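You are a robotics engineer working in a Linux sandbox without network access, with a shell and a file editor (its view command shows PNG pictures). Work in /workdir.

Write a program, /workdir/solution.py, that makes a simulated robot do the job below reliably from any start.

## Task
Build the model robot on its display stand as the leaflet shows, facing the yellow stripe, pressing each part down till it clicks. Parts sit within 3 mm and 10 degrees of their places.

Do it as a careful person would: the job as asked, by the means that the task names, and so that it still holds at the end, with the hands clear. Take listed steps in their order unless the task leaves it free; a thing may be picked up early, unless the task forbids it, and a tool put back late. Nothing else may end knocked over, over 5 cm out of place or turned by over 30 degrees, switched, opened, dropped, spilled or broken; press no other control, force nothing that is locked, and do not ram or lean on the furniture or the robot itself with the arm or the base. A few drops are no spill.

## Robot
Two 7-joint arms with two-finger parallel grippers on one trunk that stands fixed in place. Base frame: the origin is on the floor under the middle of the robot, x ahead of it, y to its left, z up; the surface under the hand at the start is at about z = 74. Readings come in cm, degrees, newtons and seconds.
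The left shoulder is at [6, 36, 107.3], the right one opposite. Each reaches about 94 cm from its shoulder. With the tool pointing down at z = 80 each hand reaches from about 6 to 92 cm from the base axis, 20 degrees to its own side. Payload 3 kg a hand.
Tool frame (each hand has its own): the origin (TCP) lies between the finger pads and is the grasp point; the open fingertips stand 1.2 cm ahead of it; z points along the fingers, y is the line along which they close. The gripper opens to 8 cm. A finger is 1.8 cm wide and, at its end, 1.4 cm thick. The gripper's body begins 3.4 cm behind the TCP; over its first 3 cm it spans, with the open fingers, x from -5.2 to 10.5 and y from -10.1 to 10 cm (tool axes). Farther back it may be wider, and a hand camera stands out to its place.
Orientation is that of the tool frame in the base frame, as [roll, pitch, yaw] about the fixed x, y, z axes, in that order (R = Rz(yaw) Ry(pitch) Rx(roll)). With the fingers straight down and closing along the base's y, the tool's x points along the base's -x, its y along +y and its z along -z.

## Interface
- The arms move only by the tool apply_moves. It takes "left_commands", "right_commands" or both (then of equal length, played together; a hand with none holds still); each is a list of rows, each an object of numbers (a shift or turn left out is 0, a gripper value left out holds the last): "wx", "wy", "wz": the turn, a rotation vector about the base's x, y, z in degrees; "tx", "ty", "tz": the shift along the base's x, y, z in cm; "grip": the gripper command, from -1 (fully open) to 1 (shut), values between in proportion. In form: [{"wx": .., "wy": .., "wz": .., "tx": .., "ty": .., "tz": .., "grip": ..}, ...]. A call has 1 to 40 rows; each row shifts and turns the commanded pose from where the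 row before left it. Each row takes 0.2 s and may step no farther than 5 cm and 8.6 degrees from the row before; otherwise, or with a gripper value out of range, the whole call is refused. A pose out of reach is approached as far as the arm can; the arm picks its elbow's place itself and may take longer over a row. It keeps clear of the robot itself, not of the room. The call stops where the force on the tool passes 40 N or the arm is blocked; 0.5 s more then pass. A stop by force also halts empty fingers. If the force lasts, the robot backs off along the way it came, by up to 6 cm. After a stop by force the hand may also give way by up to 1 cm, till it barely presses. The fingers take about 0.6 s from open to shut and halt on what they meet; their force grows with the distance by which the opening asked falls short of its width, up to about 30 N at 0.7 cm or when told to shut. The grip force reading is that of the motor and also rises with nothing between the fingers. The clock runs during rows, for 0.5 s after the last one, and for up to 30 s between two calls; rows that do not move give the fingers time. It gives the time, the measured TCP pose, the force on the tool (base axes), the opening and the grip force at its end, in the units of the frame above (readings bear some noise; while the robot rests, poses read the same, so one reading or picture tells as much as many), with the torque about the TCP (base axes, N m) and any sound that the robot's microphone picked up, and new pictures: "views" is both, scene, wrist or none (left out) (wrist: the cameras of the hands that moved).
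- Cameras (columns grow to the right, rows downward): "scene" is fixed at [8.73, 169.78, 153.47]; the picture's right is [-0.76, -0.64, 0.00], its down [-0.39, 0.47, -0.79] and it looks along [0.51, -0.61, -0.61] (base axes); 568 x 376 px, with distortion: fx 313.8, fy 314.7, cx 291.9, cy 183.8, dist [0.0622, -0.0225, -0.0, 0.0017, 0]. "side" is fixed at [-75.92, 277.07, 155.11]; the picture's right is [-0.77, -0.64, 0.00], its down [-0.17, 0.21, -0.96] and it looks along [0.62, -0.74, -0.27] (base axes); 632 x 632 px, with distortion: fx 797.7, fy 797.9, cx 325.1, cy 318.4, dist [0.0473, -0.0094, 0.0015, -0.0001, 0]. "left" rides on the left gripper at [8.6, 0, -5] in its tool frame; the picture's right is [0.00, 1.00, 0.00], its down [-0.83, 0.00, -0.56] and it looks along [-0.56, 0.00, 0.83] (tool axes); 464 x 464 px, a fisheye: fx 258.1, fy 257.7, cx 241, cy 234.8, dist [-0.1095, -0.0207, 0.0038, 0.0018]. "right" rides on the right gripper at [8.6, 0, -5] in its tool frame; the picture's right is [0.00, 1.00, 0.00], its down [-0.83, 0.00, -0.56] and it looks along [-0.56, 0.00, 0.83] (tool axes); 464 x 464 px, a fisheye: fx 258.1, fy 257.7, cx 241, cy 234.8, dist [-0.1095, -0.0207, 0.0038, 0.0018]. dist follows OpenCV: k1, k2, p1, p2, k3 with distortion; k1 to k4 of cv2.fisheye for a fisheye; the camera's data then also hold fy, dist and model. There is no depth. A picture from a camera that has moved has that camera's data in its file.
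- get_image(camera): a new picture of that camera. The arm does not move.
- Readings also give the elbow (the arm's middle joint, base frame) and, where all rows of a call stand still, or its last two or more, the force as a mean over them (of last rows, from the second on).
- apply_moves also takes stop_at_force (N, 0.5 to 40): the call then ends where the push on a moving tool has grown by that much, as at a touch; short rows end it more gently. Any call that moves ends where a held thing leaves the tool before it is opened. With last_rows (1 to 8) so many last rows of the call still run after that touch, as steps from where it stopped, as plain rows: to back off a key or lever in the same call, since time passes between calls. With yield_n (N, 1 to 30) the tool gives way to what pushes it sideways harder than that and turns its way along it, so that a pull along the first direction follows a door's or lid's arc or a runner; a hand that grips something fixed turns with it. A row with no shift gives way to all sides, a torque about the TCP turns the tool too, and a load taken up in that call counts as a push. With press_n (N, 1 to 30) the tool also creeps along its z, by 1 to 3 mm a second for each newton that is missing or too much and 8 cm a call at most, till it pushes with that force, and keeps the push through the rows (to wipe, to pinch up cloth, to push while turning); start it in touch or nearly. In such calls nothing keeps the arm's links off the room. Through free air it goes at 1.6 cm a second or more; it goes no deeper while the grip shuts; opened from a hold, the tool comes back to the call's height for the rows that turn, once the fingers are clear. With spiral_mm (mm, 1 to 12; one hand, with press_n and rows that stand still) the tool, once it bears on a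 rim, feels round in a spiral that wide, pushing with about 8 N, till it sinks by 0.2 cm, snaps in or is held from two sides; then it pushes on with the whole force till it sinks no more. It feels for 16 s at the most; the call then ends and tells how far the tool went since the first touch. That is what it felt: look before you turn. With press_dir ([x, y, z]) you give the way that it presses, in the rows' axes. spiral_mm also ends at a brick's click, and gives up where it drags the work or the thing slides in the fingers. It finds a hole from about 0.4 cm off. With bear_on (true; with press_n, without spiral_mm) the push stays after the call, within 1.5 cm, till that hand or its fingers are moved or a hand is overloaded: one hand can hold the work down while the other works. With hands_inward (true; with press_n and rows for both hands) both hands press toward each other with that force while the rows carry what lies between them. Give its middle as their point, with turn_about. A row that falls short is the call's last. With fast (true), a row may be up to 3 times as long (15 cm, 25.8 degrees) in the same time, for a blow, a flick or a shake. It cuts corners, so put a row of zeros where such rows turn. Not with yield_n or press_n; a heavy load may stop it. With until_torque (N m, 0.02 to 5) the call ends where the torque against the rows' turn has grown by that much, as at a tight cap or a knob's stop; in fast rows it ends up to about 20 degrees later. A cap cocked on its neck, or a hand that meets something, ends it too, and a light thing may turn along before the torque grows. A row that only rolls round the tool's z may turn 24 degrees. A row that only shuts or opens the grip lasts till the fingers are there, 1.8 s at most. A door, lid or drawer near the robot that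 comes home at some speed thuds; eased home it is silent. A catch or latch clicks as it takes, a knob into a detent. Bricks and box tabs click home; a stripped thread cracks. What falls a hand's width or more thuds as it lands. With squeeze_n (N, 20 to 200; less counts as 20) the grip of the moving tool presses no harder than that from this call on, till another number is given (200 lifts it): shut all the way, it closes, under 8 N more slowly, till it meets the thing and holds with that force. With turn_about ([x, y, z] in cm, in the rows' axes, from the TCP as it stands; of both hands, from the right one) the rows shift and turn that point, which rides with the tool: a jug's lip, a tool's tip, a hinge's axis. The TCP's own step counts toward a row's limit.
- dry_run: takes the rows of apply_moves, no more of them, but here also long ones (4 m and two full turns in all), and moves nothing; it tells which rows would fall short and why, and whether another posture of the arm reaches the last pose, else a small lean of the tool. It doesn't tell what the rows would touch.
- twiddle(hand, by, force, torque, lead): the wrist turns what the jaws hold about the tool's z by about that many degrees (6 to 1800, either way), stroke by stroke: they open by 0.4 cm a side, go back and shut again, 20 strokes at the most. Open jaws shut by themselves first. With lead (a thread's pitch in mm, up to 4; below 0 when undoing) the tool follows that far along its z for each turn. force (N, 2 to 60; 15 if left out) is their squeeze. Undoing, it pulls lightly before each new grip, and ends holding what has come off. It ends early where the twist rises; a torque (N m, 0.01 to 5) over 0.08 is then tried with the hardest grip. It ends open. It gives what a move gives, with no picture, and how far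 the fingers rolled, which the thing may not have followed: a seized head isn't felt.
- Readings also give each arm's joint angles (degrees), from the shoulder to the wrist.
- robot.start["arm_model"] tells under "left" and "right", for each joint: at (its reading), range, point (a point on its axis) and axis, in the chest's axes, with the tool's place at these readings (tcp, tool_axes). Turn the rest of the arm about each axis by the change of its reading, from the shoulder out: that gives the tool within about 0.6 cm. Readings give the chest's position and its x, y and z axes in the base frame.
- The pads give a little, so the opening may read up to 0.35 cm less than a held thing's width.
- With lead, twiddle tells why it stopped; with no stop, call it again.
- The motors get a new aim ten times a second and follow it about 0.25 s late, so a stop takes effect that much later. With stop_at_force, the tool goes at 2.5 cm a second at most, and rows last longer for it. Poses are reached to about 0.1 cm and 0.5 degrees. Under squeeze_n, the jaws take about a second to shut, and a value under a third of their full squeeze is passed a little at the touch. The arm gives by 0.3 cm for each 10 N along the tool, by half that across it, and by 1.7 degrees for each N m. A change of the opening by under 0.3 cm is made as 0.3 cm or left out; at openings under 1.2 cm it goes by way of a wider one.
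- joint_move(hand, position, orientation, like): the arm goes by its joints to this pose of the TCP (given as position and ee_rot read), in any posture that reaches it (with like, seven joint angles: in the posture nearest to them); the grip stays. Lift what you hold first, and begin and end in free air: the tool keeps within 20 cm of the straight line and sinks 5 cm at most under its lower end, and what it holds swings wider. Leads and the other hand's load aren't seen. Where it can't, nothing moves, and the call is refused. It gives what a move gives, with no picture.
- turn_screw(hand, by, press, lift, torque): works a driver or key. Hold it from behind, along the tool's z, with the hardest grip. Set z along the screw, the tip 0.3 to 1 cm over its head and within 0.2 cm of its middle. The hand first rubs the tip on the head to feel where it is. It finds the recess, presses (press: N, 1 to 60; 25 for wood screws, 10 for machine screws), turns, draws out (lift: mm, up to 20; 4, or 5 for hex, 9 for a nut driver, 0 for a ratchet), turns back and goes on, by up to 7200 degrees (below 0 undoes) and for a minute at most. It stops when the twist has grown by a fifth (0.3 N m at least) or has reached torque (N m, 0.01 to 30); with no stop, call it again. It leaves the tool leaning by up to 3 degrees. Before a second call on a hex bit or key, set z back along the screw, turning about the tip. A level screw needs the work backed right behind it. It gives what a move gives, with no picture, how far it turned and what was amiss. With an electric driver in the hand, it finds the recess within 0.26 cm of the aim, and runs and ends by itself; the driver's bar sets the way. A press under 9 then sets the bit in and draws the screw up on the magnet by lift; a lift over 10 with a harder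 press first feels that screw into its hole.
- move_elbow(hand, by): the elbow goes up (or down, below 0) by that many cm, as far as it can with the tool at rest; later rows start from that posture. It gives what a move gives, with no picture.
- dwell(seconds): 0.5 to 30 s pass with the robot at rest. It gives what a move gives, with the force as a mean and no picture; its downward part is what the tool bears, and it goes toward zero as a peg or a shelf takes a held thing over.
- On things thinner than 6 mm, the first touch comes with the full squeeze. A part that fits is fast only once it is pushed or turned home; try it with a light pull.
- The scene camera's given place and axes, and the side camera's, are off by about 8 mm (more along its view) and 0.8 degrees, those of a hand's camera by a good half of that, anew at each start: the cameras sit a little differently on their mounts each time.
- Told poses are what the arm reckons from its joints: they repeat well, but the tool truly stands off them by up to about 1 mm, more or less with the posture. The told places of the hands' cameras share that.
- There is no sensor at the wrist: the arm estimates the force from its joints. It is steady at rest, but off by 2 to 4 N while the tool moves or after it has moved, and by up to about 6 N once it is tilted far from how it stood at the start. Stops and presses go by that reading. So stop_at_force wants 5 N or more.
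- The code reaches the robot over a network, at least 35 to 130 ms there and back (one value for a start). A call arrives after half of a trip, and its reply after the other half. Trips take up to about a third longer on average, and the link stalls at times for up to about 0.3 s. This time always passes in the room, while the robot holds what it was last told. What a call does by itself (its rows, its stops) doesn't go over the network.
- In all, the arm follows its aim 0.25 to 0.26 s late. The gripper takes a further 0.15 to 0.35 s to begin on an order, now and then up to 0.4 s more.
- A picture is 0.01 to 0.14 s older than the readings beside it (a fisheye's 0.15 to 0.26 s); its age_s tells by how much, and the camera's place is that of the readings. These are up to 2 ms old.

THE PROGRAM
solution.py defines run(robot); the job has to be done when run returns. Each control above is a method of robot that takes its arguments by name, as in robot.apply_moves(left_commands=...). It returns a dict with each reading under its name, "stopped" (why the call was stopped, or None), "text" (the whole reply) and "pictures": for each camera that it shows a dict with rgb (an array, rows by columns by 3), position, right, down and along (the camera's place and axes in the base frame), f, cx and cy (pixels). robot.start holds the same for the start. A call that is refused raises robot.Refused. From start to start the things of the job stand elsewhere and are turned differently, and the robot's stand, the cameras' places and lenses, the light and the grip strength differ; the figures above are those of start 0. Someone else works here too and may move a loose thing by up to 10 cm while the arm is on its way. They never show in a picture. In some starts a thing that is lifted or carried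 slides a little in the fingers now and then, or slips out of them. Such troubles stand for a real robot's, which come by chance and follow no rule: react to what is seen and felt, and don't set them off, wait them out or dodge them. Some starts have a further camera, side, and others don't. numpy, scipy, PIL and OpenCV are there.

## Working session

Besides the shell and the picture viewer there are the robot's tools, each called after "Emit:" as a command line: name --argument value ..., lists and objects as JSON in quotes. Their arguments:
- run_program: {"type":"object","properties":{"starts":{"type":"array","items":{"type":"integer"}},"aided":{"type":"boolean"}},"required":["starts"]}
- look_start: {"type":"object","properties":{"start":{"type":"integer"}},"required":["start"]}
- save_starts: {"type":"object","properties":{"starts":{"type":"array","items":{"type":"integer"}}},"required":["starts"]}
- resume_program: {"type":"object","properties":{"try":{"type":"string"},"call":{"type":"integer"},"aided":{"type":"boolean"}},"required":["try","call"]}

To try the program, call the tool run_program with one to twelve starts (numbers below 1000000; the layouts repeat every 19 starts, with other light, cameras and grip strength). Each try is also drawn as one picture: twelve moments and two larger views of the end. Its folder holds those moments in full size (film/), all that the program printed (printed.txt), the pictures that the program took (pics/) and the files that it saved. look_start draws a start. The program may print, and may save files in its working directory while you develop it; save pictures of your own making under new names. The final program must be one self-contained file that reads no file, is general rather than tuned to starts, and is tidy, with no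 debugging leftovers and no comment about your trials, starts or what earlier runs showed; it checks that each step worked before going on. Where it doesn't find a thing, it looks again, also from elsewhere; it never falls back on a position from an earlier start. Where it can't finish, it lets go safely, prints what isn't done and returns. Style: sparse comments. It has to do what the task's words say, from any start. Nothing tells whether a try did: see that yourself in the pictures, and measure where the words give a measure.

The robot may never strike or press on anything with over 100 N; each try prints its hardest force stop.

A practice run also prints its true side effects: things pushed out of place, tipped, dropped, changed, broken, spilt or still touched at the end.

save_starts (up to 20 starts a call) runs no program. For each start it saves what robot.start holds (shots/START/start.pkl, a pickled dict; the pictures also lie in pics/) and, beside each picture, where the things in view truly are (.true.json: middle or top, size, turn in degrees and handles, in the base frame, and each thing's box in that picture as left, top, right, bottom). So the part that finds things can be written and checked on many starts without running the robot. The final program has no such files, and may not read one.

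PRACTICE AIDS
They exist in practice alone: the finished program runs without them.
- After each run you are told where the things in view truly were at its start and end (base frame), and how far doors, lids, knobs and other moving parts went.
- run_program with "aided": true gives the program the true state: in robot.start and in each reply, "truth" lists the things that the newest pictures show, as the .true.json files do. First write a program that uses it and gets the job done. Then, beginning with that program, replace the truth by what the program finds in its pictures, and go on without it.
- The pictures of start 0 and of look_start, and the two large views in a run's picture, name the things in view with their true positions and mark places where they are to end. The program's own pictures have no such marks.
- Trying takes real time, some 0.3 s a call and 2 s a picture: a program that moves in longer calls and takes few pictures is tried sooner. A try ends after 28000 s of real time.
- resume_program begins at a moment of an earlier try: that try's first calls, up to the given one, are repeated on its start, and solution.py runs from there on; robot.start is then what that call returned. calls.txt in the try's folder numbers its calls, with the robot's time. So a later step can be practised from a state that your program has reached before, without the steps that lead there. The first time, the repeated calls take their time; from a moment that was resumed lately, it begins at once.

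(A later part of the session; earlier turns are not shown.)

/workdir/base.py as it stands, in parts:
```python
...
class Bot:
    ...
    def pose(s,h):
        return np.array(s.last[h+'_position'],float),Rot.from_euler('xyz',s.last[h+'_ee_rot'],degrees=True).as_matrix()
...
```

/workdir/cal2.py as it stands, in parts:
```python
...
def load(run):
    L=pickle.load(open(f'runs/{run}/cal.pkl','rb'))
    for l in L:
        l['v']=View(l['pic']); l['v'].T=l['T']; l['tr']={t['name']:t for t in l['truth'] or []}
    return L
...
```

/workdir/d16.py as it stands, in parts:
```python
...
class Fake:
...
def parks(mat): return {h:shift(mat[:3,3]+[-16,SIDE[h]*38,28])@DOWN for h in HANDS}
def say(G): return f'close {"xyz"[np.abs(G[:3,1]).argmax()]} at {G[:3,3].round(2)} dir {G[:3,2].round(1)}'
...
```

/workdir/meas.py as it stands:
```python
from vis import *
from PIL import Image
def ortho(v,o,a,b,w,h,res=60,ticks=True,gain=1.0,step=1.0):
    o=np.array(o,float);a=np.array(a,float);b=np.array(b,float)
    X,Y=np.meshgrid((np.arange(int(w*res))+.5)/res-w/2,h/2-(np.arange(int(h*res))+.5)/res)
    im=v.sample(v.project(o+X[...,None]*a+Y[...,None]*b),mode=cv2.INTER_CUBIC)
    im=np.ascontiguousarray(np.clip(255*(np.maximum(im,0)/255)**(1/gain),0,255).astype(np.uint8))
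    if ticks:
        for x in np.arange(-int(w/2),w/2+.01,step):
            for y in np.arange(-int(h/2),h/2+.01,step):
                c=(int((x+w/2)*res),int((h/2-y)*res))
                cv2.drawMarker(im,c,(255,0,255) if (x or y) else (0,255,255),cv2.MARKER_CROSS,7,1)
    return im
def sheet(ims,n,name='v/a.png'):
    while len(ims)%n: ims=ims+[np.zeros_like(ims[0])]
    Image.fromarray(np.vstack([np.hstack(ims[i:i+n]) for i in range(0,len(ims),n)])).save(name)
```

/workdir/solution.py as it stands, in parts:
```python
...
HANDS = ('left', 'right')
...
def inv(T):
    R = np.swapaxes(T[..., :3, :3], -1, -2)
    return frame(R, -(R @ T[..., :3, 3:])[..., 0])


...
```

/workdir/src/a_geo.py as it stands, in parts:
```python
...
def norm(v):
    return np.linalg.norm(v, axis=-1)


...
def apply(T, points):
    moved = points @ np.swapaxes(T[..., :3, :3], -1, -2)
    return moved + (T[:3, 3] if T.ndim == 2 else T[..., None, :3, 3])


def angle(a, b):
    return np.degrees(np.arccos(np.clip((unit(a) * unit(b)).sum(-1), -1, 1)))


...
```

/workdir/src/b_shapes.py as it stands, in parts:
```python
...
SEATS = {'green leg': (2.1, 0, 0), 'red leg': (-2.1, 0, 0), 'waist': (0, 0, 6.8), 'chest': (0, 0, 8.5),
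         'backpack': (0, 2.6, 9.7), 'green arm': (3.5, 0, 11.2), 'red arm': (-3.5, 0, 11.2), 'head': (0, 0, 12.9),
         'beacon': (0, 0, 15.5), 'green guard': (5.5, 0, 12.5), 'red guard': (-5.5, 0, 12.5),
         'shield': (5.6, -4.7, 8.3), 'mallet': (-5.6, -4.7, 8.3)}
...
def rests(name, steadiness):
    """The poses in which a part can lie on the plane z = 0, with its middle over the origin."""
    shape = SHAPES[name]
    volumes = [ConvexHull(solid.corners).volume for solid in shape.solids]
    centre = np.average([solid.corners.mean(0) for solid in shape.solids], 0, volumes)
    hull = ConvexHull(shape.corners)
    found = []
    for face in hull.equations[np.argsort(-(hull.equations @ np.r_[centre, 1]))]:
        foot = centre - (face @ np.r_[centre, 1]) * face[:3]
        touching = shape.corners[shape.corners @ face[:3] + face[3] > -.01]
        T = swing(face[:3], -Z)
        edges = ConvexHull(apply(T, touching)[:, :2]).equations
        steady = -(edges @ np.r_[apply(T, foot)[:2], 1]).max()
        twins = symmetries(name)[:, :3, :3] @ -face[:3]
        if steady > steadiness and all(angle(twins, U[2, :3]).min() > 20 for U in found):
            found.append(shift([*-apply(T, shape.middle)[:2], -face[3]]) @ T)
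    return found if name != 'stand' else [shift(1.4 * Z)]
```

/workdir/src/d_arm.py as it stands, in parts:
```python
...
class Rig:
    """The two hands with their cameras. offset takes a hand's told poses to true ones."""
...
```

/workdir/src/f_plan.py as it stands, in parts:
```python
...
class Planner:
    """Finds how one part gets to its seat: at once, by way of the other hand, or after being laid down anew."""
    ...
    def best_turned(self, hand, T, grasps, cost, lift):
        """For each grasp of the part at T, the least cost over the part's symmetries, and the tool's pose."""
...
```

```bash
cd /workdir; cat src/f_plan.py; cat d16.py; cat dv.py; cat build.py; cat dev_survey.py; cat d5.py
```

```text
from e_desk import *


# ---------------------------------------------------------------- grasps

class Grasps(namedtuple('Grasps', 'pose width cost seat_cost')):
    """Tool poses in a part's frame, with how poor each is for holding the part and for pressing it home."""

    def pick(self, i):
        return Grasps(*(column[i] for column in self))


SLACK, BACK = 1.2, 4.5  # how much wider than a part the jaws open, and from how far they approach it
JAW = lattice(np.linspace(-1.1, 1.1, 12), [0.], np.arange(-3.4, 1.5, .2))
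PAD = (np.abs(JAW[:, 0]) < 1) & (JAW[:, 2] > -.7) & (JAW[:, 2] < 1.1)


@lru_cache(None)
def relief(name, axis):
    """How far a part stands out each way along one of its axes, on a grid of millimetres."""
    ticks, n = np.arange(-90, 91) * .1, np.eye(3)[axis]
    plane = lattice(ticks, ticks) @ np.delete(np.eye(3), axis, 0)
    return [(20 - SHAPES[name].cast(plane + 20 * way, np.tile(-way, (len(plane), 1)))[0]).astype(np.float32)
            for way in (n, -n)]


def rate(name, poses, axis):
    """Centres tool poses that close along an axis of the part between its faces, and rates them."""
    cells = np.clip(np.rint(np.delete(apply(poses, JAW), axis, 2) * 10).astype(int) + 90, 0, 180) @ (181, 1)
    sides = [heights[cells] for heights in relief(name, axis)]
    tops = np.maximum([side.max(1) for side in sides], -9)
    contact = PAD & (sides[0] > tops[0][:, None] - .07) & (sides[1] > tops[1][:, None] - .07)
    poses, area = poses.copy(), contact.sum(1) * .04
    poses[:, axis, 3] = (tops[0] - tops[1]) / 2
    centre = contact @ JAW / np.maximum(contact.sum(1), 1)[:, None]
    point = apply(poses, centre[:, None])[:, 0]
    cost = 1.5 / np.sqrt(area + .01) + np.abs(centre[:, 0]) + .15 * norm(point - SHAPES[name].middle)
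    cost[(area < .15) | (tops.sum(0) > 6.6)] = np.inf
    cost[apply(inv(poses), SHAPES[name].corners)[..., 2].min(1) < -3.1] = np.inf
    lever = norm(point[:, :2] * np.where(np.arange(2) == axis, .45, 1))
    seat_cost = (lever / .4) ** 2 + .12 * np.abs(point[:, 2]) + (angle(poses[:, :3, 2], -Z) / 40) ** 2
    seat_cost[(lever > .9) | (area < .4) | (axis == 2)] = np.inf
    return Grasps(poses, tops.sum(0), cost, seat_cost)


@lru_cache(None)
def grasps(name):
    """For each way to close and to approach, the best few places on the part at several depths."""
    shape, found = SHAPES[name], []
    for axis, degrees in itertools.product(range(3), range(0, 360, 15)):
        n = np.eye(3)[axis]
        T = turn(n, degrees) @ frame(np.roll(np.eye(3), axis - 1, 0))
        corners = apply(inv(T), shape.corners)
        low, high = np.rint(corners.min(0) / .25), np.rint(corners.max(0) / .25)
        places = .25 * lattice(np.arange(low[0], high[0] + 1), [0.], np.arange(low[2] - 3, low[2] + 13))
        rated = rate(name, T @ shift(places), axis)
        for cost, count in ((rated.cost.copy(), 3), (rated.cost + rated.seat_cost, 1)):
            for _ in range(count):
                if np.isfinite(cost.min()):
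                    aside = np.abs(places[:, 0] - places[cost.argmin(), 0])
                    found.append(rated.pick((aside < .01) & (cost < cost.min() + 1.3)))
                    cost[aside < 1.2] = np.inf
    every = Grasps(*map(np.concatenate, zip(*found)))
    every = every.pick(np.unique(every.pose.round(3).reshape(-1, 16) + 0., axis=0, return_index=True)[1])
    return Grasps(*map(np.concatenate, zip(every, every._replace(pose=every.pose @ turn(Z, 180)))))


def held(load):
    """The grasp by which a part is held."""
    pose = inv(load.pose)
    rated = rate(load.name, pose[None], np.abs(pose[:3, 1]).argmax())
    return Grasps(pose[None], np.array([load.width]), np.zeros(1), rated.seat_cost)


# ---------------------------------------------------------------- plans

Plan = namedtuple('Plan', 'cost grasp step tool next_grasp', defaults=(np.inf, None, None, None, None))
HANDOVER, RELAY = 3, 8


def backed(tools, distance=BACK):
    return tools @ shift(-distance * Z)


def raised(tools, height):
    return shift(height * Z) @ tools


def cheapest(plans):
    return min(plans, key=lambda plan: plan.cost)


class Planner:
    """Finds how one part gets to its seat: at once, by way of the other hand, or after being laid down anew."""

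    def __init__(self, rig, desk, name, parks, shunned=()):
        self.rig, self.desk, self.name, self.parks, self.shunned = rig, desk, name, parks, shunned
        self.grasps, self.obstacles = grasps(name), desk.obstacles(name)
        self.seats = {hand: self.seating(hand, self.grasps)[0] for hand in HANDS}

    def strain(self, hand, tools, widths, lift, steepest=60):
        """The cost of tool poses at which the jaws shut or open; inf where the hand does not fit or reach."""
        tilt, glance = angle(tools[:, :3, 2], -Z), angle((tools @ self.rig.mount[hand])[:, :3, 2], -Z)
        i = np.flatnonzero((tilt < steepest) & (glance < 62))
        cost = np.full(len(tools), np.inf)
        cost[i] = (tilt[i] / 50) ** 2 + (glance[i] / 55) ** 4
        for moved, weight in ((tools, .2), (backed(tools, 2), .1), (backed(tools), .1), (raised(tools, lift / 2), .1),
                              (raised(tools, lift), .1)):
            gap = gaps(gripper(moved[i], widths[i], SLACK), self.obstacles, 1.)
            cost[i] += np.where(gap > .1, weight / np.maximum(gap, .1) - weight, np.inf)
            i = i[gap > .1]
        if len(i):
            others = joined(self.obstacles, gripper(self.parks[OTHER[hand]], 8))
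            for moved in (tools[i], raised(backed(tools[i], 2), lift)):
                q, room = self.rig.chain[hand].inverse(moved)
                free = gaps(joined(links(self.rig.chain[hand], q), boxes(PALM[5:], moved)), others) > 1.5
                cost[i] += np.where(free & (room > 6), (np.maximum(30 - room, 0) / 20) ** 2, np.inf)
        for other, tool in self.shunned:
            if other == hand:
                turned = np.degrees(norm(untwist(inv(tool) @ tools)[:, 3:]))
                cost += 4 * (norm(tools[:, :3, 3] - tool[:3, 3]) < 2.5) * np.clip(1.5 - turned / 30, 0, 1)
        return cost

    def best_turned(self, hand, T, grasps, cost, lift):
        """For each grasp of the part at T, the least cost over the part's symmetries, and the tool's pose."""
        i, turned = np.flatnonzero(np.isfinite(cost)), T @ symmetries(self.name)
        total, tools = np.full(len(cost), np.inf), T @ grasps.pose
        if len(i):
            options = turned @ grasps.pose[i, None]
            strain = self.strain(hand, options.reshape(-1, 4, 4), np.repeat(grasps.width[i], len(turned)), lift)
            strain = strain.reshape(len(i), -1)
            total[i], tools[i] = cost[i] + strain.min(1), options[np.arange(len(i)), strain.argmin(1)]
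        return total, tools

    def seating(self, hand, grasps):
        return self.best_turned(hand, self.desk.seat(self.name), grasps, grasps.cost + grasps.seat_cost, 4.5)

    def from_rest(self, T, relays=1):
        """The cheapest plan for the part lying at T, with the hand that picks it up and that hand's pose."""
        picks = {hand: self.best_turned(hand, T, self.grasps, self.grasps.cost, 3) for hand in HANDS}
        best, start = Plan(), None
        for way, hand in itertools.product((self.direct, self.handover, self.relay)[:2 + relays], HANDS):
            plan = way(hand, self.grasps, picks[hand][0], best.cost)
            if plan.cost < best.cost:
                best, start = plan, (hand, picks[hand][1][plan.grasp])
        return best, start

    def from_hand(self, hand, ways):
        best = Plan()
        for way in ways:
            best = cheapest([best, way(hand, held(self.rig.load[hand]), np.zeros(1), best.cost)])
        return best

    def direct(self, hand, grasps, cost, bound):
        seats, tools = self.seating(hand, grasps._replace(cost=cost))
        i = seats.argmin()
        return Plan(seats[i], i, 'seat', tools[i])

    def handover(self, hand, grasps, cost, bound):
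        seats = self.seats[OTHER[hand]]
        i, j = lattice(np.flatnonzero(cost < cost.min() + 3), np.flatnonzero(seats < seats.min() + 3)).T
        spread = angle(grasps.pose[i, :3, 2], self.grasps.pose[j, :3, 2])
        total = cost[i] + seats[j] + HANDOVER + np.where(spread > 65, np.abs(spread - 100) / 80, np.inf)
        order = np.argsort(total)[:min((total < bound).sum(), 6000)]
        best, tried = Plan(bound), set()
        for batch in np.array_split(order, len(order) // 300 + 1):
            batch = batch[total[batch] < best.cost - 1]
            giver, taker = grasps.pick(i[batch]), self.grasps.pick(j[batch])
            gap = np.min([gaps(gripper(backed(giver.pose, a), giver.width, SLACK),
                               gripper(backed(taker.pose, b), taker.width, SLACK), 1.)
                          for a, b in ((0, 0), (2, 0), (0, 2))], 0) if len(batch) else np.zeros(0)
            penalty = total[batch] + .4 / np.maximum(gap, .1) - .4
            for k in np.argsort(penalty):
                pair = (giver.pose[k, :3, :3].round(2).tobytes(), taker.pose[k, :3, :3].round(2).tobytes())
                if gap[k] > .25 and pair not in tried and len(tried) < 25 and penalty[k] < best.cost - 1:
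                    tried.add(pair)
                    strain, tool = self.meeting(hand, giver.pick(k), taker.pick(k))
                    best = cheapest([best, Plan(penalty[k] + strain, i[batch[k]], 'pass', tool, taker.pick(k))])
        return best if best.step else Plan()

    def meeting(self, hand, giver, taker):
        """Where, low over the mat, one hand can hold the part out to the other; and the cost of it."""
        side, other, across = SIDE[hand], OTHER[hand], inv(giver.pose) @ taker.pose
        yaw, tilt, roll = lattice(np.arange(-60, 61, 30), np.arange(0, 91, 15), np.arange(0, 360, 15)).T
        first = turn(Z, yaw) @ turn(X, -side * tilt) @ DOWN @ turn(Z, roll)
        cost = 0
        for who, tools in ((hand, first), (other, first @ across)):
            along, glance = tools[:, :3, 2], angle((tools @ self.rig.mount[who])[:, :3, 2], -Z)
            cost = cost + (angle(along, -Z) / 80) ** 2 + (glance / 100) ** 2 + np.maximum(-along[:, 0], 0)
            cost[(along[:, 2] > .15) | (along[:, 1] * SIDE[who] > .2)] = np.inf
        turns = np.argsort(cost)[:min(np.isfinite(cost).sum(), 50)]
        spots = lattice((-4, 1), (-28, -17, 17, 28), (7, 11, 16))
        k, n = lattice(turns, np.arange(len(spots))).astype(int).T
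        tools = placed(first[k], apply(self.desk.mat, spots[n]))
        cost = cost[k] + spots[n, 2] / 20 + np.abs(tools[:, 1, 3]) / 60
        poses = {hand: tools, other: tools @ across}
        part = boxes(SHAPES[self.name].bounds, tools @ inv(giver.pose))
        free = gaps(joined(part, gripper(tools, giver.width), gripper(poses[other], taker.width)), self.obstacles) > 2.5
        i = np.flatnonzero(free)[np.argsort(cost[free])[:160]]
        if not len(i):
            return np.inf, None
        bodies = []
        for who, pose in poses.items():
            (q, room), (_, later) = (self.rig.chain[who].inverse(moved) for moved in (pose[i], backed(pose[i])))
            bodies.append(joined(links(self.rig.chain[who], q), boxes(PALM[5:], pose[i])))
            room = np.where(gaps(bodies[-1], self.obstacles) > 2.5, np.minimum(room, later), 0)
            cost[i] += np.where(room > 10, (np.maximum(35 - room, 0) / 20) ** 2, np.inf)
        cost[i[gaps(*bodies) < 2.5]] = np.inf
        i = i[cost[i].argmin()]
        return cost[i] - 1, tools[i]

    def relay(self, hand, grasps, cost, bound, trials=10):
        if cost.min() + RELAY + min(seats.min() for seats in self.seats.values()) + 1 > bound:
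            return Plan()
        spots = apply(self.desk.mat, lattice((-7, -3, 1, 5), np.arange(-30, 31, 3), [.05]))
        size = SHAPES[self.name].radius
        free = gaps(boxes([(-size, size, -size, size, 5.1, 6)], shift(spots - 5 * Z)), self.desk.things(self.name), 5.)
        free = np.minimum(free, gaps(boxes([(-size, size, -size, size, 1, 2)], shift(spots)), self.desk.fixtures, 5.) * 5)
        merit = np.where(free > .3, free - norm(spots[:, :2] - (52, 0)) / 12, -np.inf)
        chosen = []
        for _ in range(3):
            if np.isfinite(merit.max()):
                chosen.append(spots[merit.argmax()])
                merit[norm(spots - chosen[-1]) < 10] = -np.inf
        lying = np.array([shift(spot) @ turn(Z, yaw) @ rest for spot in chosen for yaw in range(0, 360, 30)
                          for rest in rests(self.name, .14)]).reshape(-1, 4, 4)
        i = np.argsort(cost)[:min(np.isfinite(cost).sum(), 12)]
        if not len(i) or not len(lying):
            return Plan()
        best, tools = Plan(bound), lying[:, None, None] @ symmetries(self.name)[:, None] @ grasps.pose[i]
        tools[..., 2, 3] += np.clip(MAT_TOP + .15 - self.lowest(tools, grasps.width[i]), 0, .4)
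        total = self.strain(hand, tools.reshape(-1, 4, 4), np.resize(grasps.width[i], tools.size // 16), 3)
        total = (total.reshape(tools.shape[:3]) + cost[i]).reshape(len(lying), -1)
        hope = total.min(1) + 2 * (1 - lying[:, 2, 2])
        for _ in range(trials):
            k = hope.argmin()
            if hope[k] == np.inf:
                break
            after = self.from_rest(lying[k], 0)[0].cost
            best = cheapest([best, Plan(total[k].min() + RELAY + after, i[total[k].argmin() % len(i)], 'lay',
                                        tools[k].reshape(-1, 4, 4)[total[k].argmin()])])
            turned = np.degrees(norm(untwist(inv(lying[k]) @ lying)[:, 3:]))
            hope += np.where(norm(lying[:, :3, 3] - lying[k, :3, 3]) < 8, 4, 1.5) * np.clip(1.2 - turned / 70, 0, 1)
            hope[k] = np.inf
        return best if best.step else Plan()

    @staticmethod
    def lowest(tools, widths):
        """The height of the open fingertips' lowest corner."""
        return tools[..., 2, 3] + 1.2 * tools[..., 2, 2] - .9 * np.abs(tools[..., 2, 0]) - (
            (widths + SLACK) / 2 + 1.45) * np.abs(tools[..., 2, 1])
from dv import *
class Fake:
    def __init__(s,n): s.start=pickle.load(open(f'shots/{n%19}/start.pkl','rb'))
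def parks(mat): return {h:shift(mat[:3,3]+[-16,SIDE[h]*38,28])@DOWN for h in HANDS}
def say(G): return f'close {"xyz"[np.abs(G[:3,1]).argmax()]} at {G[:3,3].round(2)} dir {G[:3,2].round(1)}'
if __name__=='__main__':
  for run in sys.argv[1:]:
    d=pickle.load(open(f'runs/{run}/desk.pkl','rb')); rig=Rig(Fake(int(run.split('start')[1]))); print(run,d.stand[:3,3])
    for n in SEATS:
        if n in d.parts:
            t0=time.time(); P=Planner(rig,d,n,parks(d.mat)); t1=time.time(); plan,start=P.from_rest(d.parts[n])
            if start: print(f'  {n:11s} {len(P.grasps.cost)} seats {P.seats["left"].min():.1f} {P.seats["right"].min():.1f} | {plan.cost:.1f} {start[0]} {plan.step} tilt {angle(start[1][:3,2],-Z):.0f}',say(P.grasps.pose[plan.grasp]),'>'+say(plan.next_grasp.pose) if plan.next_grasp else '',f'{t1-t0:.0f}s {time.time()-t1:.0f}s')
            else: print(f'  {n:11s} NO PLAN seats {P.seats["left"].min():.1f} {P.seats["right"].min():.1f}',d.parts[n][:3,3]-d.mat[:3,3],f'{time.time()-t1:.0f}s')
            del d.parts[n]
        d.built+=(n,)
import sys,pickle,time,glob; sys.path.insert(0,'src')
from importlib import import_module
globals().update({k:v for k,v in vars(import_module(sorted(glob.glob("src/[a-z]_*.py"))[-1][4:-3])).items() if not k.startswith("__")})
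from meas import sheet
np.set_printoptions(precision=2,suppress=True,linewidth=170)
NAME={'green trimmed leg':'green leg','red trimmed leg':'red leg','green trimmed arm':'green arm','red trimmed arm':'red arm','green shoulder guard':'green guard','red shoulder guard':'red guard','robot waist':'waist','robot chest':'chest','robot backpack':'backpack','robot head':'head','yellow beacon':'beacon','robot shield':'shield','robot mallet':'mallet','display stand':'stand'}
RUNS=['011_start19','011_start21','010_start22','011_start23','011_start24','011_start25','011_start26','011_start27']
PAINT=np.uint8([(20,20,20),(128,128,128),(255,255,255),(255,140,0),(220,0,0),(0,180,0),(255,255,0),(0,220,220),(140,90,50),(40,70,160)])
def draw(v,items,size=10,px=400,gain=1.2,centre=None,lines=True):
    c=apply(items[0][1],items[0][0].middle) if centre is None else np.array(centre); o=v.eye; d=unit(c-o)
    u=np.cross(d,Z)
    if norm(u)<.3: u=-v.pose[:3,0]; u=u-d*(u@d)
    u=unit(u); w=np.cross(u,d)
    a,b=np.meshgrid((np.arange(px)+.5)/px-.5,.5-(np.arange(px)+.5)/px)
    im=v.sample(v.rgb,v.project(c+size*(a[...,None]*u+b[...,None]*w)),cv2.INTER_CUBIC)
    im=np.ascontiguousarray(np.clip(255*(np.maximum(im,0)/255)**(1/gain),0,255).astype(np.uint8))
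    for sh,T in items if lines else ():
        i=sh.outline(apply(inv(T),o))[0]
        for k in i:
            P=apply(T,sh.points[k]+np.outer([-.25,.25],sh.along[k])*sh.length[k])
            Q=o+(P-o)*((c-o)@d/np.maximum((P-o)@d,.1))[:,None]-c
            q=np.c_[(Q@u/size+.5)*px,(.5-Q@w/size)*px]
            cv2.line(im,tuple(map(int,np.round(q[0]*16-8))),tuple(map(int,np.round(q[1]*16-8))),(255,0,255),1,cv2.LINE_AA,4)
    return im
def mkview(l):
    mount=inv(l['told'])@camera_pose(l['pic'])
    return View(l['pic'],screens(inv(mount),l['width']))
def loadcal(run,tags=None):
    L,mat=pickle.load(open(f'runs/{run}/cal3.pkl','rb'))
    if tags: L=[l for l in L if NAME.get(l['tag'],l['tag']) in tags]
    for l in L:
        l['v']=mkview(l); l['v'].pose=l['T']; l['tr']={NAME.get(t['name'],t['name']):t for t in l['truth']}
    return L,mat
import re,sys,glob
files=sys.argv[1:] or sorted(glob.glob('src/[a-z]_*.py'))
out='\n\n'.join(re.sub(r'^from [a-z]_\w+ import \*\n+','',open(f).read(),flags=re.M) for f in files)
open('solution.py','w').write(out); print(len(out.splitlines()),'lines')
import pickle,time
def run(robot):
    rig=Rig(robot); log=[]; truth={t['name']:t for t in robot.start['truth']}
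    def snap(h,tag):
        r=robot.get_image(camera=h)
        for t in r['truth']: truth[t['name']]=t
        log.append(dict(tag=tag,hand=h,pic=r['pictures'][h],truth=r['truth'],told=rig.told(h),width=rig.width(h),q=rig.joints(h)))
    for h in HANDS: log.append(dict(tag='start',hand=h,pic=robot.start['pictures'][h],truth=robot.start['truth'],told=rig.told(h),width=8,q=rig.joints(h)))
    for h in HANDS:
        if 'display stand' not in truth: snap(h,'extra')
    if 'display stand' not in truth:
        rig.line('right',shift([60,-15,103])@DOWN); snap('right','extra')
    S=np.array(truth['display stand']['centre']); M=S-[3.5,0,1]
    room=joined(boxes([(-15,60,-90,90,-10,0),(-14,14,-44,44,0,5),(-15,15,50,90,0,12),(14,40,-90,90,0,8)],shift(M)),
        boxes([(0,2,-22,22,0,34)],shift(M+[13.8,-23,-.8])@turn(Y,36)))
    park={h:shift([50,SIDE[h]*45,102])@DOWN for h in HANDS}
    rig.travel('right',park['right'],room)
    for h in HANDS:
        used=[]
        for k in range(4):
            poses,sight,cost=rig.stances(h,S,19,(15,30,45),room)
            for U in used:
                cost+=np.maximum(70-np.degrees(norm(untwist(inv(U)@poses)[:,3:])),0)/12+np.maximum(25-angle(U[:3,2],poses[:,:3,2]),0)/20
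            rig.take(h,poses,cost,room); used.append(rig.tool(h)); snap(h,'stand')
        for y in (8,22,36):
            P=shift(M+[-7,SIDE[h]*y,27])@turn(Z,np.repeat([0,-SIDE[h]*25],3))@turn(Y,np.tile([0,-12,-24],2))@DOWN@shift(-rig.mount[h][:3,3])
            room_=rig.chain[h].inverse(P)[1]
            rig.take(h,P,np.arange(6)%3+np.arange(6)//3*.5+10*(room_<12),room); snap(h,'survey')
        names=[n for n,t in truth.items() if any(k in n for k in('trimmed','guard','robot ','beacon')) and 'leaflet' not in n and (t['centre'][1]-M[1])*SIDE[h]>0]
        for n in sorted(names,key=lambda n:abs(truth[n]['centre'][1]-M[1])):
            seen=[]
            for k in range(2):
                poses,sight,cost=rig.stances(h,np.array(truth[n]['centre']),17,(25,40),room)
                for s in seen: cost+=np.maximum(55-angle(s,sight),0)/8
                try: rig.take(h,poses,cost,room)
                except Trouble as e: print('TROUBLE',n,e); continue
                seen.append(np.array(truth[n]['centre'])-(rig.tool(h)@rig.mount[h])[:3,3]); snap(h,n)
        rig.travel(h,park[h],room)
    pickle.dump(log,open('log.pkl','wb'))
from dv import *
def cal(run):
    L=pickle.load(open(f'runs/{run}/log.pkl','rb')); t0=time.time()
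    for l in L: l['v']=mkview(l)
    tr={t['name']:t for l in L for t in l['truth']}
    f=[spot_stand(l['v'],(45,-30),(95,30)) for l in L if l['tag']=='start']
    print(run,'start',[(round(x[0].quality,2),x[1][:3,3],round(heading(x[1]))) if x else None for x in f],tr['display stand']['centre'],round(time.time()-t0,1))
    S=max([x for x in f if x],key=lambda x:x[0].quality)[1]
    fix={}; st={}
    for h in HANDS:
        V=[l['v'] for l in L if l['hand']==h and l['tag']=='stand']
        f=[spot_stand(v,S[:2,3]-4,S[:2,3]+4) for v in V]
        fix[h],st[h]=calibrate_by_stand([v for v,x in zip(V,f) if x],[x[1] for x in f if x])
        print('  ',h,[round(x[0].quality,2) if x else None for x in f],untwist(fix[h])*[1,1,1,57.3,57.3,57.3],st[h][:3,3],round(heading(st[h]),2))
    for l in L: l['v'].pose=l['v'].told@fix[l['hand']]
    mat=find_mat([l['v'] for l in L if l['tag']=='survey'],st['left']); print('   mat',mat[:3,3],round(heading(mat),2))
    mats={}
    for h in HANDS:
        V=[l['v'] for l in L if l['hand']==h and l['tag'] in('stand','survey')]
        fix[h],mats[h]=calibrate_by_grid(V,fix[h],mat)
        print('  ',h,untwist(fix[h])*[1,1,1,57.3,57.3,57.3],untwist(mats[h])*[1,1,1,57.3,57.3,57.3])
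    mat=shift(np.array(tr['display stand']['centre'])*[1,1,0]+[-3.5,0,74.8])
    err=[]
    for l in L:
        h=l['hand']; v=l['v']; v.pose=T0=mat@inv(mats[h])@v.told@fix[h]; pin(v,mat); l['T']=v.pose; del l['v']
        D=v.pose@inv(T0); l['fix']=fix[h]
        if l['tag'] not in('start','extra'): err.append(np.r_[apply(D,l['told'][:3,3])-l['told'][:3,3],untwist(D)[3:]*57.3])
    print('   pin rms',np.sqrt(np.mean(np.square(err),0)),'max',np.abs(err).max(0),round(time.time()-t0,1))
    pickle.dump((L,mat),open(f'runs/{run}/cal3.pkl','wb'))
for r in sys.argv[1:] or RUNS: cal(r)
```

```bash
cd /workdir; export OMP_NUM_THREADS=1 OPENBLAS_NUM_THREADS=1; cat > d17.py <<'EOF'
from d16 import *
run=sys.argv[1]; n=sys.argv[2]
d=pickle.load(open(f'runs/{run}/desk.pkl','rb')); rig=Rig(Fake(int(run.split('start')[1])))
for m in SEATS:
    if m==n: break
    d.parts.pop(m,None); d.built+=(m,)
T=d.parts[n]; print(n,(inv(d.mat)@T).round(2))
P=Planner(rig,d,n,parks(d.mat)); G=P.grasps
print(len(G.cost),'grasps; seatable',np.isfinite(G.seat_cost).sum())
for h in HANDS:
    s=P.seats[h]; print(h,'seats',np.isfinite(s).sum())
    for i in np.argsort(s)[:8]:
        if np.isfinite(s[i]): print('   ',round(s[i],2),say(G.pose[i]),round(G.cost[i],2),round(G.seat_cost[i],2))
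    c,tools=P.best_turned(h,T,G,G.cost,3); print(h,'picks',np.isfinite(c).sum())
    for i in np.argsort(c)[:8]:
        if np.isfinite(c[i]): print('   ',round(c[i],2),say(G.pose[i]),round(G.cost[i],2),round(G.seat_cost[i],2),'tilt',round(angle(tools[i][:3,2],-Z)))
EOF
python3 d17.py 011_start19 beacon; python3 d17.py 011_start19 mallet
```

```text
beacon [[  0.92  -0.13  -0.38  11.78]
 [ -0.37   0.04  -0.93 -24.1 ]
 [  0.14   0.99  -0.01   0.76]
 [  0.     0.     0.     1.  ]]
1432 grasps; seatable 748
left seats 8
    2.34 close y at [-0.   0.   1.5] dir [ 0.  0. -1.] 1.68 0.11
    2.34 close x at [0.  0.  1.5] dir [ 0. -0. -1.] 1.68 0.11
    2.34 close y at [-0.   0.   1.5] dir [ 0.  0. -1.] 1.68 0.11
    2.34 close x at [0.  0.  1.5] dir [ 0. -0. -1.] 1.68 0.11
    2.36 close y at [-0.    0.    1.75] dir [ 0.  0. -1.] 1.87 0.13
    2.36 close x at [0.   0.   1.75] dir [ 0. -0. -1.] 1.87 0.13
    2.36 close x at [0.   0.   1.75] dir [ 0. -0. -1.] 1.87 0.13
    2.36 close y at [-0.    0.    1.75] dir [ 0.  0. -1.] 1.87 0.13
left picks 0
right seats 8
    2.34 close y at [-0.   0.   1.5] dir [ 0.  0. -1.] 1.68 0.11
    2.34 close x at [0.  0.  1.5] dir [ 0. -0. -1.] 1.68 0.11
    2.34 close y at [-0.   0.   1.5] dir [ 0.  0. -1.] 1.68 0.11
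    2.34 close x at [0.  0.  1.5] dir [ 0. -0. -1.] 1.68 0.11
    2.36 close y at [-0.    0.    1.75] dir [ 0.  0. -1.] 1.87 0.13
    2.36 close x at [0.   0.   1.75] dir [ 0. -0. -1.] 1.87 0.13
    2.36 close x at [0.   0.   1.75] dir [ 0. -0. -1.] 1.87 0.13
    2.36 close y at [-0.    0.    1.75] dir [ 0.  0. -1.] 1.87 0.13
right picks 72
    3.5 close z at [ 0.26 -0.97  0.99] dir [-0.3  1.   0. ] 2.84 inf tilt 8
    3.5 close z at [-0.26  0.97  0.99] dir [ 0.3 -1.   0. ] 2.84 inf tilt 8
    3.5 close z at [-0.97  0.26  0.99] dir [ 1.  -0.3  0. ] 2.84 inf tilt 8
    3.5 close z at [0.97 0.26 0.99] dir [-1.  -0.3  0. ] 2.84 inf tilt 8
    3.5 close z at [0.26 0.97 0.99] dir [-0.3 -1.   0. ] 2.84 inf tilt 8
    3.5 close z at [-0.97 -0.26  0.99] dir [1.  0.3 0. ] 2.84 inf tilt 8
    3.5 close z at [ 0.97 -0.26  0.99] dir [-1.   0.3  0. ] 2.84 inf tilt 8
    3.5 close z at [-0.26 -0.97  0.99] dir [0.3 1.  0. ] 2.84 inf tilt 8
mallet [[  0.01  -0.65  -0.76  -4.  ]
 [  0.01   0.76  -0.65 -35.87]
 [  1.    -0.     0.02   0.72]
 [  0.     0.     0.     1.  ]]
3494 grasps; seatable 2078
left seats 306
    2.0 close x at [0.   0.   4.75] dir [ 0. -0. -1.] 1.19 0.57
    2.0 close x at [0.   0.   4.75] dir [ 0. -0. -1.] 1.19 0.57
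    2.01 close x at [0. 0. 5.] dir [ 0. -0. -1.] 1.2 0.58
    2.01 close x at [0. 0. 5.] dir [ 0. -0. -1.] 1.2 0.58
    2.01 close x at [ 0.   -0.02  4.91] dir [ 0.   0.3 -1. ] 1.18 0.72
    2.01 close x at [0.   0.02 4.91] dir [ 0.  -0.3 -1. ] 1.18 0.72
    2.02 close x at [0.   0.   5.25] dir [ 0. -0. -1.] 1.2 0.58
    2.02 close x at [0.   0.   5.25] dir [ 0. -0. -1.] 1.2 0.58
left picks 0
right seats 306
    2.0 close x at [0.   0.   4.75] dir [ 0. -0. -1.] 1.19 0.57
    2.0 close x at [0.   0.   4.75] dir [ 0. -0. -1.] 1.19 0.57
    2.01 close x at [0. 0. 5.] dir [ 0. -0. -1.] 1.2 0.58
    2.01 close x at [0. 0. 5.] dir [ 0. -0. -1.] 1.2 0.58
    2.01 close x at [ 0.   -0.02  4.91] dir [ 0.   0.3 -1. ] 1.18 0.72
    2.01 close x at [0.   0.02 4.91] dir [ 0.  -0.3 -1. ] 1.18 0.72
    2.01 close x at [0.   0.   5.25] dir [ 0. -0. -1.] 1.2 0.58
    2.01 close x at [0.   0.   5.25] dir [ 0. -0. -1.] 1.2 0.58
right picks 150
    1.93 close z at [-1.    0.    2.79] dir [1. 0. 0.] 1.57 inf tilt 1
    1.93 close z at [ 1.   -0.    2.79] dir [-1.  0.  0.] 1.57 inf tilt 1
    1.93 close z at [-1.    0.    2.79] dir [1. 0. 0.] 1.57 inf tilt 1
    1.93 close z at [ 1.   -0.    2.79] dir [-1.  0.  0.] 1.57 inf tilt 1
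    2.0 close y at [-1.    0.    4.75] dir [1. 0. 0.] 1.72 6.15 tilt 1
    2.04 close z at [ 1.25 -0.    2.79] dir [-1.  0.  0.] 1.82 inf tilt 1
    2.04 close z at [-1.25  0.    2.79] dir [1. 0. 0.] 1.82 inf tilt 1
    2.05 close z at [-1.25  0.    2.79] dir [1. 0. 0.] 1.82 inf tilt 1
```

```bash
cd /workdir; export OMP_NUM_THREADS=1 OPENBLAS_NUM_THREADS=1; python3 - <<'EOF'
import re
s=open('src/b_shapes.py').read()
s=s.replace('''    """The poses in which a part can lie on the plane z = 0, with its middle over the origin."""''','''    """The poses on the plane z = 0, with the middle over the origin, from which a part takes so many degrees to tip."""''')
s=s.replace("steady = -(edges @ np.r_[apply(T, foot)[:2], 1]).max()","steady = np.degrees(np.arctan2(-(edges @ np.r_[apply(T, foot)[:2], 1]).max(), norm(centre - foot)))")
open('src/b_shapes.py','w').write(s)
EOF
cat > t1.py <<'EOF'
from dv import *
for n in SEATS:
    print(n,[ (th,len(rests(n,th))) for th in (-7,-5,0,3,4,5,7,10,15,20,30,35)])
    if n in('beacon','mallet','shield','green arm','green leg'): print('   ',[ (tuple(T[2,:3].round(2))) for T in rests(n,10)].__repr__().replace('np.float64',''))
print([ (tuple(T[2,:3].round(2))) for T in rests('beacon',-7)].__repr__().replace('np.float64',''))
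EOF
python3 t1.py; git status 2>/dev/null | head -3
```

```text
green leg [(-7, 11), (-5, 9), (0, 7), (3, 6), (4, 6), (5, 6), (7, 5), (10, 5), (15, 4), (20, 4), (30, 2), (35, 1)]
    [((1.0), (0.0), (-0.04)), ((-1.0), (0.0), (0.0)), ((0.0), (-1.0), (-0.09)), ((0.0), (0.95), (-0.31)), ((0.0), (0.0), (1.0))]
red leg [(-7, 11), (-5, 9), (0, 7), (3, 6), (4, 6), (5, 6), (7, 5), (10, 5), (15, 4), (20, 4), (30, 2), (35, 1)]
waist [(-7, 8), (-5, 8), (0, 8), (3, 8), (4, 8), (5, 8), (7, 8), (10, 8), (15, 5), (20, 3), (30, 1), (35, 1)]
chest [(-7, 22), (-5, 18), (0, 11), (3, 9), (4, 9), (5, 7), (7, 5), (10, 5), (15, 2), (20, 1), (30, 0), (35, 0)]
backpack [(-7, 12), (-5, 8), (0, 8), (3, 6), (4, 6), (5, 6), (7, 6), (10, 6), (15, 5), (20, 5), (30, 2), (35, 1)]
green arm [(-7, 8), (-5, 6), (0, 6), (3, 5), (4, 4), (5, 4), (7, 4), (10, 4), (15, 3), (20, 1), (30, 0), (35, 0)]
    [((-1.0), (-0.02), (-0.01)), ((0.93), (-0.03), (0.36)), ((0.0), (-1.0), (-0.04)), ((0.0), (-0.0), (1.0))]
red arm [(-7, 8), (-5, 6), (0, 6), (3, 5), (4, 4), (5, 4), (7, 4), (10, 4), (15, 3), (20, 1), (30, 0), (35, 0)]
head [(-7, 26), (-5, 26), (0, 16), (3, 10), (4, 10), (5, 10), (7, 10), (10, 8), (15, 4), (20, 2), (30, 2), (35, 2)]
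beacon [(-7, 5), (-5, 5), (0, 4), (3, 3), (4, 3), (5, 3), (7, 3), (10, 3), (15, 1), (20, 1), (30, 1), (35, 1)]
    [((0.19), (0.98), (-0.03)), ((0.0), (0.0), (1.0)), ((-0.0), (0.0), (-1.0))]
green guard [(-7, 6), (-5, 6), (0, 6), (3, 4), (4, 4), (5, 4), (7, 4), (10, 4), (15, 4), (20, 4), (30, 2), (35, 2)]
red guard [(-7, 6), (-5, 6), (0, 6), (3, 4), (4, 4), (5, 4), (7, 4), (10, 4), (15, 4), (20, 4), (30, 2), (35, 2)]
shield [(-7, 13), (-5, 13), (0, 7), (3, 7), (4, 7), (5, 5), (7, 4), (10, 4), (15, 2), (20, 2), (30, 2), (35, 1)]
    [((0.0), (1.0), (0.0)), ((0.0), (-0.86), (0.5)), ((-0.82), (-0.57), (0.0)), ((0.82), (-0.57), (0.0))]
mallet [(-7, 5), (-5, 4), (0, 4), (3, 4), (4, 4), (5, 4), (7, 4), (10, 3), (15, 3), (20, 3), (30, 1), (35, 0)]
    [((1.0), (0.0), (0.02)), ((0.0), (0.98), (0.19)), ((-0.0), (0.0), (-1.0))]
[((0.19), (0.98), (-0.03)), ((0.88), (-0.18), (-0.44)), ((-0.36), (-0.53), (-0.77)), ((0.0), (0.0), (1.0)), ((-0.0), (0.0), (-1.0))]
```

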